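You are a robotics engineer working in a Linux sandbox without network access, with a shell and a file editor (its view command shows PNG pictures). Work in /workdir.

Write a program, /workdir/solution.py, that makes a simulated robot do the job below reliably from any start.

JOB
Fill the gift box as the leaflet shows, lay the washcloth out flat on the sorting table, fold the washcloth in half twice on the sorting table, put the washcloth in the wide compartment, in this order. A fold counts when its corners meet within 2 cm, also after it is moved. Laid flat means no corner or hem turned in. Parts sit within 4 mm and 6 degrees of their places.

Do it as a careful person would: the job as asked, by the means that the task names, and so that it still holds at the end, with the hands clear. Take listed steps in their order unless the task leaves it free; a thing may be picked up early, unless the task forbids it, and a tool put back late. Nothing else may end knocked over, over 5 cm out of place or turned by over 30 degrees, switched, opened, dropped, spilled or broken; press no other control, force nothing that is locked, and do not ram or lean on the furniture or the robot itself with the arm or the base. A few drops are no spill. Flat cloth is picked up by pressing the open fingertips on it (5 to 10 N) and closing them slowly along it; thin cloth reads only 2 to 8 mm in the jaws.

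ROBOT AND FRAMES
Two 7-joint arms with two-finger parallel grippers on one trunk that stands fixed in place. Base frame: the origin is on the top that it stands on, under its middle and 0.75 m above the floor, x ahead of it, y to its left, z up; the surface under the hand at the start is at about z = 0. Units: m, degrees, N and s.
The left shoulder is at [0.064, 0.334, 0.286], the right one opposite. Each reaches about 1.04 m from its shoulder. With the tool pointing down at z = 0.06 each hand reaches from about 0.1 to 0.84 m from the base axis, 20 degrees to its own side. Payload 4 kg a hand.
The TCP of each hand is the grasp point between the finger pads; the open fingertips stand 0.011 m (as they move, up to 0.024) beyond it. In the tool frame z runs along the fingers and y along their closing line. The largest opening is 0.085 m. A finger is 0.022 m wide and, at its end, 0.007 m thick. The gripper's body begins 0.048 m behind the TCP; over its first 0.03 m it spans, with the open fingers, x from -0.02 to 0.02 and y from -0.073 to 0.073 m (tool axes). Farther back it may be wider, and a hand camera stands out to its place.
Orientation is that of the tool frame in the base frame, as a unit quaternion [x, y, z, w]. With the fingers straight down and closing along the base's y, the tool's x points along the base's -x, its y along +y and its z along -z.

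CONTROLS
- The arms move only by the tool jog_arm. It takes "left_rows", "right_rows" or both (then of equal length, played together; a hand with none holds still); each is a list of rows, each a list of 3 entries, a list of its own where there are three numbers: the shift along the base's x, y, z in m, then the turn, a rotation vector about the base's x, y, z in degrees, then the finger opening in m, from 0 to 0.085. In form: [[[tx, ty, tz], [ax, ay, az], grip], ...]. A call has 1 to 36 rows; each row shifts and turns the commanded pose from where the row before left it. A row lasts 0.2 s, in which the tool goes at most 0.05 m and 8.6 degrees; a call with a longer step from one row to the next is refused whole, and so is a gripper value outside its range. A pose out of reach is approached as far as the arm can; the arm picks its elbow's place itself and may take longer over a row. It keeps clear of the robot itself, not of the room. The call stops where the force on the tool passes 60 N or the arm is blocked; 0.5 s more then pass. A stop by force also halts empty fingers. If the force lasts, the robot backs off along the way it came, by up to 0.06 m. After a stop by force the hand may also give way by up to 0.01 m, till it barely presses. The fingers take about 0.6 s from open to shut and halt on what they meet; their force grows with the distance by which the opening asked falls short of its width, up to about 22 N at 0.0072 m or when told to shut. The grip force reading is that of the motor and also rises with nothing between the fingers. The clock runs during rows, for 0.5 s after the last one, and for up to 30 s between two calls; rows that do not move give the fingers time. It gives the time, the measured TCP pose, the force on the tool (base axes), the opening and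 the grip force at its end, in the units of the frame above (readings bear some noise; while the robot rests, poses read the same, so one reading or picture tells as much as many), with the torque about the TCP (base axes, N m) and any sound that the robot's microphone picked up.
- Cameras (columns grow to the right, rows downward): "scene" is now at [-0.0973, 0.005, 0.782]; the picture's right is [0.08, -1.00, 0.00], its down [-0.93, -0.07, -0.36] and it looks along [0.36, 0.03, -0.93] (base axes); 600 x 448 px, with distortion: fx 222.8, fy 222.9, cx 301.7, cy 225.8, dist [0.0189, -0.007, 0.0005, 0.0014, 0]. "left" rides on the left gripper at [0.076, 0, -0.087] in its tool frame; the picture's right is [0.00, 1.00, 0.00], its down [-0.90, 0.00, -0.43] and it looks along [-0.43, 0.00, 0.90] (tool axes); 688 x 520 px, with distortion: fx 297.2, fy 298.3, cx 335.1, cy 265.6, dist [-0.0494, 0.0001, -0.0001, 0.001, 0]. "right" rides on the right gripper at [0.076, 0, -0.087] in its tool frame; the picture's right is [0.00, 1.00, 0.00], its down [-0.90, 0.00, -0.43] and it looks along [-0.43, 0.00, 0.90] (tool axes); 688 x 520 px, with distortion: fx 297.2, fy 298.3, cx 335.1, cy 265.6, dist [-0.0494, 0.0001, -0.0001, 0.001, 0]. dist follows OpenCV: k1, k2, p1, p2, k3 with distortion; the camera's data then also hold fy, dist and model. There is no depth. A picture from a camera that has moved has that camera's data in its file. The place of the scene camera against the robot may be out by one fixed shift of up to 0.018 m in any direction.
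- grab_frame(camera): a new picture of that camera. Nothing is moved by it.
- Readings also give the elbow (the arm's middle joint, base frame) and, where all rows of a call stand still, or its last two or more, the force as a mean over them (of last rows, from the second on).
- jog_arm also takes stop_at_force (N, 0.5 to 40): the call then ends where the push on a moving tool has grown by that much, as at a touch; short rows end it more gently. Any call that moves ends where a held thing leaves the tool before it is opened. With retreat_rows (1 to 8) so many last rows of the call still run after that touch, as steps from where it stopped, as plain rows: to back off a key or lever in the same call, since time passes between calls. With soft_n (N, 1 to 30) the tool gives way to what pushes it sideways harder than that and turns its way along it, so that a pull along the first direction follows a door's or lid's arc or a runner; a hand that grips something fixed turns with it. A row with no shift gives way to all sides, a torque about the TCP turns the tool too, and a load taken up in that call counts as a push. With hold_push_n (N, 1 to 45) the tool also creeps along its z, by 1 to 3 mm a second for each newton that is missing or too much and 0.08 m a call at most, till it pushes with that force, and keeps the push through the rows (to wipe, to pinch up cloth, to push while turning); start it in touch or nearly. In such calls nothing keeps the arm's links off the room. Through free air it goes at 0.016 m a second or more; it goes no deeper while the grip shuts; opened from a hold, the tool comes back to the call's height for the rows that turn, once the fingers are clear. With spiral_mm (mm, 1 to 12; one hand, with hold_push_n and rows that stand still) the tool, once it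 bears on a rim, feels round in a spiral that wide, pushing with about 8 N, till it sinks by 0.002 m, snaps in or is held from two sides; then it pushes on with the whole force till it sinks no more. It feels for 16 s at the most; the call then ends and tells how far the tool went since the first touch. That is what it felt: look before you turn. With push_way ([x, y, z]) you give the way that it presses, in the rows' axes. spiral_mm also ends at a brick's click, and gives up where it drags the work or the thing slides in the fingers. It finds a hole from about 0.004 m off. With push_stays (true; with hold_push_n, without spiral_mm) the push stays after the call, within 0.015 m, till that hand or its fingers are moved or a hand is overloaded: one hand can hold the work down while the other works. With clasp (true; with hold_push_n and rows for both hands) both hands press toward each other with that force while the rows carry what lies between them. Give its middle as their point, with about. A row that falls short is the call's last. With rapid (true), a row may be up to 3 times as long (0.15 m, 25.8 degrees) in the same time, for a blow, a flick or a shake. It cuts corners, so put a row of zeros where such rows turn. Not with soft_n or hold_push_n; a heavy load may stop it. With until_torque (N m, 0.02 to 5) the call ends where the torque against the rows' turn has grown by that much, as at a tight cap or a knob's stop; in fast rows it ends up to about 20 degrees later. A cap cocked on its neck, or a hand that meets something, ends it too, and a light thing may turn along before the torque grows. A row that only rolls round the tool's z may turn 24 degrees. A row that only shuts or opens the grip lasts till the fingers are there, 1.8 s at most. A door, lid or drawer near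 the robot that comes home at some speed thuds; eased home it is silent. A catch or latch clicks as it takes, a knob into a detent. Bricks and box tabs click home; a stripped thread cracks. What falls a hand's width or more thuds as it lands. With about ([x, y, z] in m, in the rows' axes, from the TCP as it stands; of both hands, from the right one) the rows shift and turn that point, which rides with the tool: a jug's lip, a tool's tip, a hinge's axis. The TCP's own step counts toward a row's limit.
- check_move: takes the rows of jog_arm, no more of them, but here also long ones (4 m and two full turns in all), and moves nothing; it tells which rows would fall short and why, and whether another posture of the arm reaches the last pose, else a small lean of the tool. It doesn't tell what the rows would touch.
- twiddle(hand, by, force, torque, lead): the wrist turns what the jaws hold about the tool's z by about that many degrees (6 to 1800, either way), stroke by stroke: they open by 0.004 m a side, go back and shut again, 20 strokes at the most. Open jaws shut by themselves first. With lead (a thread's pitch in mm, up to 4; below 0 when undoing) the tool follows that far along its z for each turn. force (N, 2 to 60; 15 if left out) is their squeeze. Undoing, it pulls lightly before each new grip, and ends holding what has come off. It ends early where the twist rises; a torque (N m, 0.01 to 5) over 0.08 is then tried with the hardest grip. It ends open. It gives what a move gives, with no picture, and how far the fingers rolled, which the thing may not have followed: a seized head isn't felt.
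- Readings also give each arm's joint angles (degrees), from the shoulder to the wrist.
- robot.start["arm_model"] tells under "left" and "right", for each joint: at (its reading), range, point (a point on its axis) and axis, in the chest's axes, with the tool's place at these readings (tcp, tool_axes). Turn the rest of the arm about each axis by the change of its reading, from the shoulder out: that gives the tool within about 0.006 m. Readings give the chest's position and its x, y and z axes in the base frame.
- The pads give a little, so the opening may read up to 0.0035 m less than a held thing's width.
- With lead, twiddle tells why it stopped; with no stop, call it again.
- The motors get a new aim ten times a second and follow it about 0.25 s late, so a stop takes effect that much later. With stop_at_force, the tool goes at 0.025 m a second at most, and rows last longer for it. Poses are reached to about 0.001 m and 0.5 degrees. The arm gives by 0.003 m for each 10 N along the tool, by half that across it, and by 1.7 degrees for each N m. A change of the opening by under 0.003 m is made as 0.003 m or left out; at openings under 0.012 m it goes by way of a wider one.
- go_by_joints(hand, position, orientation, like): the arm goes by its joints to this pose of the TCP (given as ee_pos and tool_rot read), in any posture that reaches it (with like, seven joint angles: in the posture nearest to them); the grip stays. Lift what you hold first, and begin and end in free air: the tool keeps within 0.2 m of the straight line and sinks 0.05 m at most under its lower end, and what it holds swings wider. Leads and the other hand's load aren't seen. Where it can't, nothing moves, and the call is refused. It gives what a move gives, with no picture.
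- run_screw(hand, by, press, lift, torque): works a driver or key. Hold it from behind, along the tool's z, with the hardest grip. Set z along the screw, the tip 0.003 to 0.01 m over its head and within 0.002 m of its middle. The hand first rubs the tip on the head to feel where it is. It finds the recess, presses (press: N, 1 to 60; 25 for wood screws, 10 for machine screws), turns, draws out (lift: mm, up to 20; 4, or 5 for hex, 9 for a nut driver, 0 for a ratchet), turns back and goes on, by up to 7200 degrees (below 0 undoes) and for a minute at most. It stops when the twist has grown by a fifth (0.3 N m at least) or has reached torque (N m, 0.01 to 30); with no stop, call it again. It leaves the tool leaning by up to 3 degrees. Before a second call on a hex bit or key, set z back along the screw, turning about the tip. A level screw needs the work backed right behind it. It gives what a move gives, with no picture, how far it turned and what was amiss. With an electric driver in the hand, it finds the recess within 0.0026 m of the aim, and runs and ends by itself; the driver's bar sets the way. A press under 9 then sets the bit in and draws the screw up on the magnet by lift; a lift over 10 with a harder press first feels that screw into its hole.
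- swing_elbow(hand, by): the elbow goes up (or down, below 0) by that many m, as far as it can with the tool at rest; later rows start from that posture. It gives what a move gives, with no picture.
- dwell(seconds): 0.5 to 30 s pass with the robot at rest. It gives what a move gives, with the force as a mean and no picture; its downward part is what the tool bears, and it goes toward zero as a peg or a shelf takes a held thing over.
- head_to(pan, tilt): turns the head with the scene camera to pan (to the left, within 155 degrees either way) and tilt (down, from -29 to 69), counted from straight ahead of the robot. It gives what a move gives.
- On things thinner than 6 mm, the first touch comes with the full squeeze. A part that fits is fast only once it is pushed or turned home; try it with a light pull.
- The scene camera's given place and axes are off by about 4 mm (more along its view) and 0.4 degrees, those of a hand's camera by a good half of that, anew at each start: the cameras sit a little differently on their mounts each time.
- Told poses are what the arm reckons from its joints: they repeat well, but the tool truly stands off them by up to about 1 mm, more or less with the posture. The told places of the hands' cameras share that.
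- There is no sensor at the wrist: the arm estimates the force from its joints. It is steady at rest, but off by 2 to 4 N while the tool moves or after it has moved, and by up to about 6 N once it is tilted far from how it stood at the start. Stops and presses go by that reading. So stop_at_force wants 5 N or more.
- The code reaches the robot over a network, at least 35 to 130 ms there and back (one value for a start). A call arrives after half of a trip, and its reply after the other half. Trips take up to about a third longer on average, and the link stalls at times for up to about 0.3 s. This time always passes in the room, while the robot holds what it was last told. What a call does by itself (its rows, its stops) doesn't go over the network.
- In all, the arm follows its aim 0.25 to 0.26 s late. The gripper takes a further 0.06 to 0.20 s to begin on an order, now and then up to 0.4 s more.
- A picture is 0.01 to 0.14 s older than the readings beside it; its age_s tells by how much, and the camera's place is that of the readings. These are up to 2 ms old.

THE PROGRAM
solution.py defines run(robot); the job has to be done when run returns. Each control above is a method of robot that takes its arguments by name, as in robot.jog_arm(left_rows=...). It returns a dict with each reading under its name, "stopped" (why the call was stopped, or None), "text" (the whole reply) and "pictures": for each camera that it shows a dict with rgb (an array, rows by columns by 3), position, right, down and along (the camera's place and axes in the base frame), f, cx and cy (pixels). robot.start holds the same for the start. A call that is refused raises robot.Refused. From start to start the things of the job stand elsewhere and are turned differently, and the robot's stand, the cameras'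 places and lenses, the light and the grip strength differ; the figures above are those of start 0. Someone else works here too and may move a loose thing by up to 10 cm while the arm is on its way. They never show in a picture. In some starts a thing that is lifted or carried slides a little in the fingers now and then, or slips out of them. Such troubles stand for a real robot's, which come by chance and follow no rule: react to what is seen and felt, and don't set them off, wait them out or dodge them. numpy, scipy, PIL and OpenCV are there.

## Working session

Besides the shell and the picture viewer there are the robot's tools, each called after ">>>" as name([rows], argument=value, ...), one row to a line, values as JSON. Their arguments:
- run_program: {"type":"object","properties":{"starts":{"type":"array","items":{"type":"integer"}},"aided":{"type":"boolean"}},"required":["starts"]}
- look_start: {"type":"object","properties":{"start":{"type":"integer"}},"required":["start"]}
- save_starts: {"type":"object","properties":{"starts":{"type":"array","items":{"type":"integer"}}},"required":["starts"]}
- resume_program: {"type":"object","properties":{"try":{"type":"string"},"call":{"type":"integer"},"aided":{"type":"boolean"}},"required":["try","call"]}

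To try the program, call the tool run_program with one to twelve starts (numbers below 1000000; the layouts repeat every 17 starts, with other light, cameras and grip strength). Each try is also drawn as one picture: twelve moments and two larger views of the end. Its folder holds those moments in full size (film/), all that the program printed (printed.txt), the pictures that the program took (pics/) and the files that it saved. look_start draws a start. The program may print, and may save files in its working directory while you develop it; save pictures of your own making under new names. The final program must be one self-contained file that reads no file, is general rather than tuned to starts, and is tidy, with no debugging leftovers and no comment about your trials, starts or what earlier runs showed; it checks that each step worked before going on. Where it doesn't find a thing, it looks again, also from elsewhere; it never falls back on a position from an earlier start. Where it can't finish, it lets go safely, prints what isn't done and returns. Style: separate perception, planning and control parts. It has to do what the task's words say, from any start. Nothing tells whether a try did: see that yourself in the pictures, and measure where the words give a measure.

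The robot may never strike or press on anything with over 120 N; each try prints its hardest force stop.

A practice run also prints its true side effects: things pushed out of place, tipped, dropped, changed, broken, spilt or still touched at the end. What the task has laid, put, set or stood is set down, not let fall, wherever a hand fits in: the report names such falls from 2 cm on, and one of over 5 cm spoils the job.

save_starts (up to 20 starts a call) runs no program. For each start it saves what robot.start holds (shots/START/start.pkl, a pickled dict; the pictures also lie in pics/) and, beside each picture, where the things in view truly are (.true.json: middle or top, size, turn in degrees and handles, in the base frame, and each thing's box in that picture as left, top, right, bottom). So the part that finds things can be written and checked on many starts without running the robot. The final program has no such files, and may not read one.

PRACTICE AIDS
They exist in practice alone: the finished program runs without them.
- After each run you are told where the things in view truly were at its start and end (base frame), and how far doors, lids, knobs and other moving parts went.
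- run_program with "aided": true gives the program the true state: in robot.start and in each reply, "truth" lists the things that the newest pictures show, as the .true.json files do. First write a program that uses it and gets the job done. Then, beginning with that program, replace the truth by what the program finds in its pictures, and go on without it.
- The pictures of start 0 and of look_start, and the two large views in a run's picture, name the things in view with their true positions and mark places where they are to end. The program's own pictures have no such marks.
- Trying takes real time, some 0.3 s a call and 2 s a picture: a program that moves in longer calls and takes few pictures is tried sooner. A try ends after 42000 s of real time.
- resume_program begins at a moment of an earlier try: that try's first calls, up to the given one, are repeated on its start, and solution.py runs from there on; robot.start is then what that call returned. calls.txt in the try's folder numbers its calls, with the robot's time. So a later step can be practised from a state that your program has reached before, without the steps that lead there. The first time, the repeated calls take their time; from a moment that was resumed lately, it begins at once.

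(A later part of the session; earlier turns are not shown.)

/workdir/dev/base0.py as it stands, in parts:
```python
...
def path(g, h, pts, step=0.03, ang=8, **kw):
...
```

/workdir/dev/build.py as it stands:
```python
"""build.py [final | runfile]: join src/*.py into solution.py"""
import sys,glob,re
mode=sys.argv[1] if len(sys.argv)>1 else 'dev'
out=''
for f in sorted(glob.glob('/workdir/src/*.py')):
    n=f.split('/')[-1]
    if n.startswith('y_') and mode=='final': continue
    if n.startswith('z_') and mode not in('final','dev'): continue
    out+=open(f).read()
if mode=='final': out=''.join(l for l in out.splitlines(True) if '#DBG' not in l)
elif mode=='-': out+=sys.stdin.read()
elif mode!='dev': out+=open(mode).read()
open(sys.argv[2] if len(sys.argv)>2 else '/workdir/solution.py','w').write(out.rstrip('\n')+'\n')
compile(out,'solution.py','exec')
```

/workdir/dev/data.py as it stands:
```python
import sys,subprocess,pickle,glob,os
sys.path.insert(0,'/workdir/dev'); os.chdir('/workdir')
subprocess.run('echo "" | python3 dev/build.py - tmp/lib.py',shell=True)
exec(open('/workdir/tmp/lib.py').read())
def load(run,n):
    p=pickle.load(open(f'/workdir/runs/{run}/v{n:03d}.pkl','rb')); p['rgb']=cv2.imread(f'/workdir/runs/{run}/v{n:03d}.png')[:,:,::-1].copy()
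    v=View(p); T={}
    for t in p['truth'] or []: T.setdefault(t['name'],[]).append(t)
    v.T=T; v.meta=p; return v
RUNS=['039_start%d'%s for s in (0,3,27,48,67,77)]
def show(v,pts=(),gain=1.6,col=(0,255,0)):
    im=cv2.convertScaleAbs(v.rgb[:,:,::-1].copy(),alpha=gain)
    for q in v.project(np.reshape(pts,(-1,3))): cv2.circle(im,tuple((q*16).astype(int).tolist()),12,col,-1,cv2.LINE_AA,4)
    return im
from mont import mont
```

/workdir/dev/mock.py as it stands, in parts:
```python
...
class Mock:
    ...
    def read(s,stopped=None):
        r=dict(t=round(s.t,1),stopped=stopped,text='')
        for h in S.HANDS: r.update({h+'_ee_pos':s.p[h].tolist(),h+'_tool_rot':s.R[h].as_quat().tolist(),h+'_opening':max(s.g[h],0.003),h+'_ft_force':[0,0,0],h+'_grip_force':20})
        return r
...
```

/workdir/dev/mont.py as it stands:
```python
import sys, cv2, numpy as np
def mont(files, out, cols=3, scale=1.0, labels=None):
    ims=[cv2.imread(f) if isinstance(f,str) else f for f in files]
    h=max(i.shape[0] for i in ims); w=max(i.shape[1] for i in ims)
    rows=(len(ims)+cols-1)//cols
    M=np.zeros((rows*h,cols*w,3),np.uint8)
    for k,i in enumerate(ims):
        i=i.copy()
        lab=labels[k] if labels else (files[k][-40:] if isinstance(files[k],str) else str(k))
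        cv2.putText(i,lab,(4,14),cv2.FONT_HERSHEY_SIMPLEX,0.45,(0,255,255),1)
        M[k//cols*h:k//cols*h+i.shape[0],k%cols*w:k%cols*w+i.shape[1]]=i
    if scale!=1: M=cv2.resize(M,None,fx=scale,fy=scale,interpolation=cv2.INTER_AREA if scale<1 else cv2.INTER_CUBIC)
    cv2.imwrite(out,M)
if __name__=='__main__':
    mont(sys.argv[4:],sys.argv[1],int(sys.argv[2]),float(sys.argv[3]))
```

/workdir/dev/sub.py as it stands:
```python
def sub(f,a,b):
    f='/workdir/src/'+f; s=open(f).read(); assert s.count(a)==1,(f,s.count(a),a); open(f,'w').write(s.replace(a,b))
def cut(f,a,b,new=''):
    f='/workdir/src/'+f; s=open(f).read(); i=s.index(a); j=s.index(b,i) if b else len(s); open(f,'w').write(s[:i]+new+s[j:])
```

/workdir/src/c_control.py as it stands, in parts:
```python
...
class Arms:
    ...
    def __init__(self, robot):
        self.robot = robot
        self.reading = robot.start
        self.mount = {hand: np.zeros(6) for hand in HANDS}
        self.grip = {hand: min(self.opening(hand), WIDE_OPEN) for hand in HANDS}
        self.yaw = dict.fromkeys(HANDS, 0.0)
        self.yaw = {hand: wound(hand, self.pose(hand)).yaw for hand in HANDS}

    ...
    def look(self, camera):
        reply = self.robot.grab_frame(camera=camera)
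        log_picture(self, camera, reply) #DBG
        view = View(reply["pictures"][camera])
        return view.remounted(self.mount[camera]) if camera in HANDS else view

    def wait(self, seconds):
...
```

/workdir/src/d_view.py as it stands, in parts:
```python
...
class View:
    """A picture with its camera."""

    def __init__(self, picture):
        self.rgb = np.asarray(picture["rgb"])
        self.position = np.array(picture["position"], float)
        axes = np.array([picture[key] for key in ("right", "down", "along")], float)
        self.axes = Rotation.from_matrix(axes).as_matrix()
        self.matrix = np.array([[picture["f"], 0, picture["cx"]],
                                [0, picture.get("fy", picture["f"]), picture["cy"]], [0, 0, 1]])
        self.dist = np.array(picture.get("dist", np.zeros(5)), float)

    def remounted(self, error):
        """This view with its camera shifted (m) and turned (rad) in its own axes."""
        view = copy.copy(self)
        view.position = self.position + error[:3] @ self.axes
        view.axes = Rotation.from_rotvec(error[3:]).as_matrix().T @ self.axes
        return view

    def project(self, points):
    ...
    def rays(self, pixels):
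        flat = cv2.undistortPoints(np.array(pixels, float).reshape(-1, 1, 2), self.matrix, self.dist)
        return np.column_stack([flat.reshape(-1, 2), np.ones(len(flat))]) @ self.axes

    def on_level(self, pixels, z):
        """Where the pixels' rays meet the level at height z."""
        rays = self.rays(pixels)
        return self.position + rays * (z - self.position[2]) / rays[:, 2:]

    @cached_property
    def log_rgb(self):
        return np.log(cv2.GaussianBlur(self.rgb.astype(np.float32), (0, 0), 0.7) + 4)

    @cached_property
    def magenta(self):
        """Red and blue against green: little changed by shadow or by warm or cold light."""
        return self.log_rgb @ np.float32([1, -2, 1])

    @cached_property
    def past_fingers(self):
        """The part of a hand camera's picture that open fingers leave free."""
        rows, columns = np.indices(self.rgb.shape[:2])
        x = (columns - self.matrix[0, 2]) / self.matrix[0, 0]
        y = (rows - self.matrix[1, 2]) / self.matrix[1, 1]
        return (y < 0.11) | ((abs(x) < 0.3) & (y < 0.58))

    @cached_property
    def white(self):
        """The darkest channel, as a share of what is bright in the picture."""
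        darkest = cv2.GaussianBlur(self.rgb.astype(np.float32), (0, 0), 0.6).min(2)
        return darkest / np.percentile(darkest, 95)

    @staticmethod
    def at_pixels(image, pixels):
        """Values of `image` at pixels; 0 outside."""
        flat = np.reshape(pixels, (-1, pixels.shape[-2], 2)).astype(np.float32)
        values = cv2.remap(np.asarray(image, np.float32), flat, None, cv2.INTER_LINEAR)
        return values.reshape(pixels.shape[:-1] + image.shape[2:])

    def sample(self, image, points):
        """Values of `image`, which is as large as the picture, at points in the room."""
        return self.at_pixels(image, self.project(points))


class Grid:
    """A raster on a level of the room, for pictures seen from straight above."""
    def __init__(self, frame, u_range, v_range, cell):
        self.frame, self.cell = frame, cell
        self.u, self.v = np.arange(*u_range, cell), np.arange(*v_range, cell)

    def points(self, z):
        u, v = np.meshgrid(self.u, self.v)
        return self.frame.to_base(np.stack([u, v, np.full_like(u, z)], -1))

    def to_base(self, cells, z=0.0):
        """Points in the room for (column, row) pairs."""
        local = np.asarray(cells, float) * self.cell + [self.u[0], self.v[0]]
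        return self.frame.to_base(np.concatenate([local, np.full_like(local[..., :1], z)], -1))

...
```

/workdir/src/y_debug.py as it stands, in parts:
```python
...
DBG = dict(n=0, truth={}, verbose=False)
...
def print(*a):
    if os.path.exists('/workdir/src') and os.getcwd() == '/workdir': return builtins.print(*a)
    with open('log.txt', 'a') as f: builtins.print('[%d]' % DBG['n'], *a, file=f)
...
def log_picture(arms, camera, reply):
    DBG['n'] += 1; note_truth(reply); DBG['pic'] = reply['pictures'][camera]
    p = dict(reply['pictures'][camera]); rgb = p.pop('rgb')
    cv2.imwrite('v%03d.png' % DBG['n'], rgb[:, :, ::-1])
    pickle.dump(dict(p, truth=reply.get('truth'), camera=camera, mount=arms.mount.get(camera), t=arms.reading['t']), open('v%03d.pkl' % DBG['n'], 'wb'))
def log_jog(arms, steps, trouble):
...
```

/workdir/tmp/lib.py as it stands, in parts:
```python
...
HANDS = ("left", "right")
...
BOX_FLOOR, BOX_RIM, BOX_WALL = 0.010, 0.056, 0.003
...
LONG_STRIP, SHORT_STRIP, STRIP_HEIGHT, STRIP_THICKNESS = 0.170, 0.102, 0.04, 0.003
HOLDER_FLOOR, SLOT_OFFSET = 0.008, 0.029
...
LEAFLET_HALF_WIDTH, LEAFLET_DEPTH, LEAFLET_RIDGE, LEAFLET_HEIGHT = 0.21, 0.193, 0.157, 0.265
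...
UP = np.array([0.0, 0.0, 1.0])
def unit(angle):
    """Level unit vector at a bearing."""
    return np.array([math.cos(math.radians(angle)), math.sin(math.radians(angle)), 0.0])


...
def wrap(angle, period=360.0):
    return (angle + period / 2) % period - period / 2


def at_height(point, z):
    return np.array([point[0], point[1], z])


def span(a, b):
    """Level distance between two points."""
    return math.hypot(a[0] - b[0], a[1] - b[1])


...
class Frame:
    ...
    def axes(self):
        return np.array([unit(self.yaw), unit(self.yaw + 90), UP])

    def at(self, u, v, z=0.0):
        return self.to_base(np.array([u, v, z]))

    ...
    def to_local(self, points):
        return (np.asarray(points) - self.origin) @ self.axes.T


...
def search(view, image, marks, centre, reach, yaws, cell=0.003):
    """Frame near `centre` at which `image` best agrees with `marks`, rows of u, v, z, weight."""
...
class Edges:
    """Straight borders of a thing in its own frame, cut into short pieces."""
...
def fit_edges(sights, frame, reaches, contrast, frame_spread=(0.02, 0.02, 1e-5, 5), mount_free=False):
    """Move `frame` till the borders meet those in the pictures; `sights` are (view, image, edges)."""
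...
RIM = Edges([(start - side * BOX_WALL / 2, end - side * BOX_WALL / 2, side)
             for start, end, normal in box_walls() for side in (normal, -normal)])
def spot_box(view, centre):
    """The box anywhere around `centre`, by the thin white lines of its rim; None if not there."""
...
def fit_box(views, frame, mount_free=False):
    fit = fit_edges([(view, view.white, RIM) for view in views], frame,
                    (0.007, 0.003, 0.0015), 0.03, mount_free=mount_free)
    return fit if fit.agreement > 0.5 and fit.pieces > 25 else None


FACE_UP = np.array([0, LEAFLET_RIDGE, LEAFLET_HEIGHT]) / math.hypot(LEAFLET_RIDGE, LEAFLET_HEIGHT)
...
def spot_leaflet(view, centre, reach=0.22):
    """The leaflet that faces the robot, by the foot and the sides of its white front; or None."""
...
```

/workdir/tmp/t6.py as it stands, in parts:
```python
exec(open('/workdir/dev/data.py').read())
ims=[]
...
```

View /workdir/tmp/m.jpg

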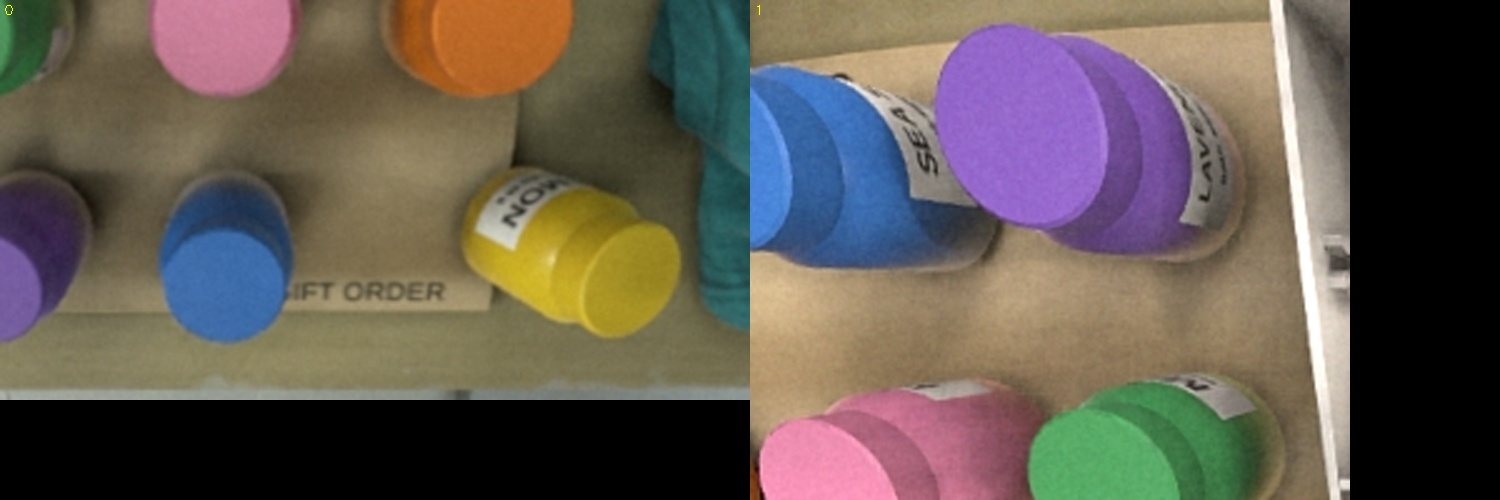

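```bash
cd /workdir && cat > src/f_parts.py <<'E'
# ======================================================================================
# Perception: jars, strips and the leaflet's plan
# ======================================================================================

# Hue, its tolerance and the least saturation of each jar, under white light.
COLOURS = {"orange": (25, 12, 0.66), "yellow": (49, 11, 0.55), "green": (137, 30, 0.25),
           "blue": (217, 16, 0.36), "purple": (259, 23, 0.22), "pink": (329, 24, 0.2)}
# Depth under the lid's top and radius of the rings that bound a jar's coloured silhouette.
JAR_RINGS = np.array([(0.0, 0.0185), (0.024, 0.0225), (0.058, 0.0215)])
COMPASS = np.array([unit(angle)[:2] for angle in range(0, 360, 10)])


def white_of(view, box):
    """The colour in which this camera shows the white floor of the empty box."""
    floor = Grid(box, (-0.05, 0.05), (0.02, 0.1), 0.005).points(BOX_FLOOR)
    colour = np.median(view.sample(view.rgb, floor).reshape(-1, 3), axis=0)
    return colour / colour.mean()


def colour_mask(hsv, colour, floor=0.05):
    hue, tolerance, saturation = COLOURS[colour]
    return ((abs(wrap(hsv[..., 0] - hue)) < tolerance) & (hsv[..., 1] > saturation)
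            & (hsv[..., 2] > floor))


def patches(mask, least):
    """Contours of the patches in `mask` that have at least so many pixels."""
    mask = cv2.morphologyEx(mask.astype(np.uint8), cv2.MORPH_OPEN, np.ones((3, 3)))
    contours = cv2.findContours(mask, cv2.RETR_EXTERNAL, cv2.CHAIN_APPROX_NONE)[0]
    return [contour[:, 0] for contour in contours if cv2.contourArea(contour) >= least]


@dataclass
class Jar:
    """The middle of a jar's lid, and the unit vector from its foot to there."""
    top: np.ndarray
    axis: np.ndarray

    @property
    def tilt(self):
        return math.degrees(math.acos(min(1.0, self.axis[2])))

    def rings(self):
        across = np.linalg.svd(self.axis[None])[2][1:]
        return np.concatenate([self.top - depth * self.axis + radius * COMPASS @ across
                               for depth, radius in JAR_RINGS])


def spot_jars(view, colour):
    """Rough places of the patches that have a jar's colour and size, the likeliest first."""
    found = []
    for pixels in patches(colour_mask(view.hsv, colour), 60):
        if view.rays(pixels)[:, 2].max() < -0.2:
            rim = view.on_level(pixels, 0.052)
            area = cv2.contourArea(rim[:, :2].astype(np.float32))
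            if 0.0006 < area < 0.0045:
                found.append((abs(area - 0.002), Jar(at_height(rim.mean(0), 0.073), UP)))
    return [jar for _, jar in sorted(found, key=lambda pair: pair[0])]


def jar_silhouette(view, colour, jar):
    """How far the patch of `colour` at the jar reaches in each direction of the picture, or None."""
    model = view.project(jar.rings())
    middle, size = model.mean(0), np.ptp(model, axis=0).min()
    near = [pixels for pixels in patches(colour_mask(view.hsv, colour), 0.08 * size ** 2)
            if np.linalg.norm(pixels - middle, axis=1).min() < 0.75 * size]
    if not near:
        return None
    pixels = max(near, key=len)
    reach = pixels @ COMPASS.T
    inside = cv2.erode(view.past_fingers.astype(np.uint8), np.ones((5, 5)), borderValue=0)
    return reach.max(0) + 0.5, inside[pixels[:, 1], pixels[:, 0]][reach.argmax(0)] > 0


def fit_jar(views, colour, guess, spread=(0.03, 0.03, 0.01, 0.3, 0.3, 0.3)):
    """The jar whose silhouettes match those in `views`, or None."""
    seen = [jar_silhouette(view, colour, guess) for view in views]
    if None in seen:
        return None

    def unpack(state):
        values = state * spread
        return Jar(guess.top + values[:3], Rotation.from_rotvec(values[3:]).apply(guess.axis))

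    def misses(state):
        rings, rows = unpack(state).rings(), []
        for view, (reach, sure) in zip(views, seen):
            model = view.project(rings) @ COMPASS.T
            at_foot = model.argmax(0) >= 2 * len(COMPASS)
            scale = view.matrix[0, 0] / math.dist(view.position, guess.top)
            rows.append((model.max(0) - reach) * sure / scale / np.where(at_foot, 0.002, 0.0006))
        return np.concatenate(rows)

    state = least_squares(misses, np.zeros(6), bounds=(-3, 3), loss="soft_l1", max_nfev=15).x
    state = least_squares(lambda state: np.r_[misses(state), state], state, loss="cauchy").x
    sure = np.concatenate([sure for _, sure in seen])
    DBG["jar_miss"] = np.median(abs(misses(state)[sure])) #DBG
    return unpack(state) if sure.mean() > 0.5 and np.median(abs(misses(state)[sure])) < 1.5 else None


def strip_borders(length, seen_from):
    """Silhouette of an upright strip seen from its +v (1) or -v (-1) side; z is 0 at its foot."""
    u, v, top = length / 2, seen_from * STRIP_THICKNESS / 2, STRIP_HEIGHT
    return Edges([((0.004 - u, -v, top), (u - 0.004, -v, top), -UP)]
                 + [((side * u, v, 0.008), (side * u, v, top - 0.002), -side * unit(0))
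                    for side in (-1, 1)], piece=0.01)


def spot_strip(view, length, centre, reach, yaws):
    """A strip that stands in a holder, by its brown face against the board; None if not there."""
    u, heights = length / 2, (0.022, 0.032, 0.042)
    marks = np.array([(x, 0, z, 1) for x in np.linspace(0.004 - u, u - 0.004, 12) for z in heights]
                     + [(x, 0, 0.058, -1.5) for x in np.linspace(-u, u, 12)]
                     + [(side * (u + 0.006), 0, z, -3) for side in (-1, 1) for z in heights])
    frame = search(view, view.brown, marks, centre, reach, yaws, 0.002)
    frame.origin = at_height(frame.origin, HOLDER_FLOOR)
    edges = strip_borders(length, np.sign(frame.to_local(view.position)[1]))
    fit = fit_edges([(view, view.brown, edges)], frame, (0.004, 0.002), 0.015)
    DBG["strip_fit"] = fit #DBG
    return fit.frame if fit.pieces > 0.75 * len(edges.points) else None


def read_plan(view, leaflet):
    """The colours in the leaflet's view from above: the row at the divider, then the outer one."""
    cell = 0.001
    u, up = np.meshgrid(np.arange(-LEAFLET_HALF_WIDTH, LEAFLET_HALF_WIDTH, cell),
                        np.arange(0, 0.15, cell))
    face = leaflet.to_base(u[..., None] * unit(0) + up[..., None] * FACE_UP)
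    hsv = view.sample(view.hsv, face) * view.sample(view.past_fingers, face)[..., None]
    hsv[..., 0] = view.at_pixels(view.hsv[..., 0], view.project(face).round())
    hsv[..., 1] *= 1.25
    discs = {}
    for colour in COLOURS:
        circles = [(cv2.minEnclosingCircle(pixels), cv2.contourArea(pixels))
                   for pixels in patches(colour_mask(hsv, colour), 60)]
        discs[colour] = [np.array(centre) for (centre, radius), area in circles
                         if area > 0.6 * math.pi * radius ** 2]
    for centres in itertools.product(*discs.values()):
        order = sorted(zip(discs, centres), key=lambda pair: -pair[1][1])
        rows = [sorted(row, key=lambda pair: pair[1][0]) for row in (order[:3], order[3:])]
        places = np.array([[centre for _, centre in row] for row in rows])
        if max(np.ptp(places[..., 0], axis=0).max(), np.ptp(places[..., 1], axis=1).max()) < 5:
            return [[colour for colour, _ in row] for row in rows]
    return None


E
cat > tmp/ed.py <<'E'
import sys; sys.path.insert(0,'/workdir/dev')
from sub import *
sub('d_view.py','''    def __init__(self, picture):
        self.rgb = np.asarray(picture["rgb"])
''','''    def __init__(self, picture, cast=1.0):
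        self.rgb, self.cast = np.asarray(picture["rgb"]), cast
''')
sub('d_view.py','''    @staticmethod
    def at_pixels''','''    @cached_property
    def hsv(self):
        """Hue (degrees), saturation and value, freed of the camera's colour cast."""
        neutral = cv2.GaussianBlur(self.rgb.astype(np.float32), (0, 0), 0.7) / (255 * self.cast)
        return cv2.cvtColor(neutral.astype(np.float32), cv2.COLOR_RGB2HSV)

    @cached_property
    def brown(self):
        """Red against green, which tells card from wood; dulled where a jar's colour shows."""
        red = cv2.GaussianBlur(self.log_rgb @ np.float32([1, -1, 0]), (0, 0), 0.7)
        red -= math.log(self.cast[0] / self.cast[1])
        gaudy = (self.hsv[..., 1] > 0.68) | (abs(wrap(self.hsv[..., 0] - 40)) > 35) | (red > 0.45)
        return np.where(gaudy, 0.12, np.maximum(red, 0.08))

    @staticmethod
    def at_pixels''')
sub('d_view.py','cast=1.0):','cast=np.ones(3)):')
sub('c_control.py','''        view = View(reply["pictures"][camera])
        return view.remounted(self.mount[camera]) if camera in HANDS else view
''','''        return View(reply["pictures"][camera], self.cast[camera]).remounted(self.mount[camera])
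''')
sub('c_control.py','''        self.mount = {hand: np.zeros(6) for hand in HANDS}
''','''        self.mount = {camera: np.zeros(6) for camera in (*HANDS, "scene")}
        self.cast = {camera: np.ones(3) for camera in (*HANDS, "scene")}
''')
sub('y_debug.py','mount=arms.mount.get(camera),','mount=arms.mount[camera], cast=arms.cast[camera],')
E
python3 tmp/ed.py; cat >> dev/data.py <<'E'
def calibrated(r):
    V={n:load(r,n) for n in range(1,12)}
    g=fit_box([V[n] for n in (1,2,3,4)],spot_box(V[1],(0.38,-0.5)).frame,True)
    l=fit_edges([(V[11],V[11].white,RIM)],g.frame,(.007,.003,.0015),.03,(1e-5,)*4,True)
    V={n:load(r,n) for n in range(1,12)}
    V={n:v.remounted(g.mount if n<9 else l.mount) for n,v in V.items()}
    cr,cl=white_of(V[2],g.frame),white_of(V[11],g.frame)
    for n,v in V.items(): v.cast=cr if n<9 else cl
    return V,g.frame
np.set_printoptions(precision=1,suppress=True,linewidth=200)
E
cat > tmp/t5.py <<'E'
exec(open('/workdir/dev/data.py').read())
import time
for r in RUNS:
    V,B=calibrated(r); T=V[5].T; out=[]
    for c in COLOURS:
        t=T[c+' jar'][0]; s=spot_jars(V[1],c) or spot_jars(V[5],c); s=sorted(s,key=lambda j:span(j.top,B.at(.2,-.07)))
        t0=time.time(); j=fit_jar([V[5],V[8]],c,s[0]) if s else None
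        out.append('%s%d '%(c[0],len(s))+('None' if j is None else '%s t%.0f/%d m%.1f'%((j.top-j.axis*.0335-t['centre'])@B.axes.T*1e3,j.tilt,t['tilt'],DBG['jar_miss'])))
    print(r[9:],*out)
    L=spot_leaflet(V[9],(0.32,-0.12)).frame
    print('    plan',[(n,''.join(c[:2] for row in read_plan(V[n],L) or [] for c in row)) for n in (1,2,9,10,11)],'%.2f'%(time.time()-t0))
    o=[]
    for n,ln,ce,re in ((1,LONG_STRIP,B.at(.2,.05),.15),(1,SHORT_STRIP,B.at(.2,.05),.15),(5,SHORT_STRIP,B.at(.21,.02),.02),(8,LONG_STRIP,B.at(.21,.12),.02),(8,SHORT_STRIP,B.at(.21,.02),.02),(2,SHORT_STRIP,B.at(.21,.02),.02)):
        t0=time.time(); f=spot_strip(V[n],ln,ce,re,range(-135,45,3)); g=DBG['strip_fit']
        o.append('%d%s %s %.1f n%d'%(n,'' if f else 'X',B.to_local(g.frame.origin)[:2]*1e3,g.frame.yaw-B.yaw,g.pieces))
    print('    ',*o,sep=' | ') if 0 else print('    ',' | '.join(o))
E
python3 tmp/t5.py
```

```text
0 o1 [ 1.1 -0.1 -0.6] t14/14 m0.3 y1 [-0.1  0.4 -0.8] t13/12 m0.3 g1 [-2.2 -1.  -0.8] t5/0 m0.5 b1 [-0.3 -1.7  1.1] t4/0 m0.5 p1 [-0.3 -1.2  1.4] t6/0 m0.5 p2 [-0.3  0.3  2.2] t4/0 m0.3
    plan [(1, ''), (2, ''), (9, ''), (10, 'piyegrpuorbl'), (11, '')] 0.29
     1 [211.1 122.9] -0.2 n22 | 1 [243.2 122.5] -0.4 n12 | 5X [215.9  24.4] 3.9 n7 | 8X [211.8 123.2] 0.4 n10 | 8X [212.5  22.7] 3.5 n7 | 2 [206.3  21.9] 0.6 n14
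3 o1 [ 0.4  0.1 -0.1] t0/0 m0.3 y1 [ 0.1  1.9 -1.2] t22/16 m0.2 g1 [-3.3 -0.5 -1.5] t4/0 m0.4 b1 [-0.7 -0.4  0.7] t4/0 m0.5 p1 [-1.4 -0.9  1.2] t7/0 m0.5 p2 [-0.8  0.   1.9] t5/0 m0.3
    plan [(1, ''), (2, ''), (9, ''), (10, 'piyegrpuorbl'), (11, 'piyegrpuorbl')] 0.26
     1 [210.2 125.4] -2.2 n18 | 1X [254.6 124.1] -4.9 n7 | 5X [216.1  25.3] 4.2 n6 | 8X [212.3 124.1] 0.5 n11 | 8X [214.1  22.2] 0.0 n10 | 2 [210.8  26.3] -1.8 n14
27 o1 [ 0.3  0.4 -1.3] t1/0 m0.4 y1 [ 0.6  0.8 -2. ] t19/14 m0.4 g1 [-4.4  0.1 -2.2] t6/0 m0.7 b1 [-0.8 -1.3  0.3] t4/0 m0.4 p1 [-1.7 -1.2  0.8] t5/0 m0.5 p1 [-0.5  0.5  1.7] t5/0 m0.3
    plan [(1, ''), (2, 'piyegrpuorbl'), (9, 'piyegrpuorbl'), (10, 'piyegrpuorbl'), (11, 'piyegrpuorbl')] 0.25
     1 [211.6 122.8] -0.0 n21 | 1X [242.5 122.8] -1.3 n11 | 5X [216.7  24.2] 3.3 n6 | 8X [212.1 123.2] 0.3 n14 | 8X [214.2  21.5] -0.2 n11 | 2 [204.9  21.6] 0.5 n13
48 o1 [ 0.7  1.4 -0.7] t0/0 m0.2 y1 [ 1.   1.7 -1.2] t17/15 m0.7 g1 [-4.6  1.1 -1.3] t7/0 m1.0 b1 [-0.4 -0.7  0.8] t4/0 m0.4 p1 [-0.8 -0.1  1. ] t6/0 m0.5 p1 [-0.6  1.   2.6] t6/0 m0.5
    plan [(1, 'piyegrpuorbl'), (2, 'piyegrpuorbl'), (9, ''), (10, 'piyegrpuorbl'), (11, 'piyegrpuorbl')] 0.28
     1 [211.2 123. ] -0.1 n21 | 1X [242.1 122.9] -1.0 n11 | 5X [216.6  25.3] 4.0 n4 | 8X [212.1 124.1] 0.6 n10 | 8X [213.9  22.5] -0.2 n11 | 2 [205.8  22.3] 1.0 n12
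67 o1 [0.3 0.2 0.3] t2/0 m0.5 y1 [-1.1  0.9 -0.7] t3/0 m0.5 g1 [-4.1 -1.7 -1.4] t6/0 m0.5 b1 [-1.4 -2.3  1. ] t7/0 m0.7 p1 [-1.8 -2.6  1.7] t10/0 m0.6 p1 [-0.3 -0.7  2. ] t3/0 m0.3
    plan [(1, ''), (2, ''), (9, ''), (10, 'piyegrpuorbl'), (11, '')] 0.27
     1 [211.9 124.2] -0.2 n17 | 1X [259.1 123.8] -6.2 n7 | 5X [219.2  34.9] 23.9 n2 | 8X [211.8 124.2] 0.2 n15 | 8X [213.7  21.7] -0.2 n10 | 2 [209.8  26.3] -1.7 n12
77 o1 [-0.6 -0.3 -0.7] t1/0 m0.3 y1 [-1.3 -0.7 -0.3] t21/16 m0.4 g1 [-3.9 -0.3 -1.1] t5/0 m0.5 b1 [-1.6 -1.   1.4] t4/0 m0.4 p1 [-2.4 -1.1  1. ] t6/0 m0.5 p1 [-1.1  0.3  2.1] t5/0 m0.3
    plan [(1, ''), (2, ''), (9, ''), (10, 'piyegrpuorbl'), (11, '')] 0.26
     1 [211.3 123.3] -0.4 n20 | 1X [288.7 -58.1] -3.6 n4 | 5 [212.9  25.3] 0.2 n15 | 8X [212.1 124. ] 0.4 n12 | 8X [213.8  21.8] -0.2 n11 | 2 [206.4  22.2] 1.0 n12
```

```bash
cd /workdir && cat > tmp/t6.py <<'E'
exec(open('/workdir/dev/data.py').read())
S=[];ims=[]
for r in RUNS:
    V,B=calibrated(r); T=V[5].T
    for c in COLOURS:
        t=T[c+' jar'][0]
        if t['tilt']: continue
        j=Jar(np.array(t['centre'])+[0,0,.033],UP)
        for n in (5,6,8,4):
            q=V[n].project(j.top)
            if not(30<q[0]<650 and 30<q[1]<300): continue
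            s=jar_silhouette(V[n],c,j)
            if s is not None: S.append((V[n],j,s,c))
            if r in(RUNS[0],RUNS[3]) and n in (5,8) :
                v=V[n]; im=show(v,gain=1.5); 
                for p in patches(colour_mask(v.hsv,c),50): im[p[:,1],p[:,0]]=(255,255,0)
                x,y=(v.project(j.top-[0,0,.02])-55).clip(0).astype(int); ims.append(cv2.resize(im[y:y+110,x:x+110],(220,220),interpolation=cv2.INTER_NEAREST))
def res(x):
    global JAR_RINGS
    JAR_RINGS=x.reshape(3,2)/1e3; out=[]; who=[]
    for v,j,(reach,sure),c in S:
        m=v.project(j.rings())@COMPASS.T; out.append(((m.max(0)-reach)/(297/math.dist(v.position,j.top))*1e3)[sure]); who.append((m.argmax(0)//36)[sure])
    res.who=np.concatenate(who); return np.concatenate(out)
x=least_squares(res,JAR_RINGS.ravel()*1e3,loss='cauchy',f_scale=.5).x; e=res(x); print(x)
for k in range(3): print(k,(res.who==k).sum(),np.percentile(e[res.who==k],[5,25,50,75,95]))
mont(ims[:21],'tmp/m.jpg',7)
E
python3 tmp/t6.py
```

```text
[ 0.1 19.  26.  22.8 46.1 20.1]
0 1280 [-1.3 -0.4  0.   0.5  1.2]
1 821 [-1.2 -0.5 -0.   0.5  1.4]
2 980 [-3.8 -1.2  0.   1.2  3.4]
```

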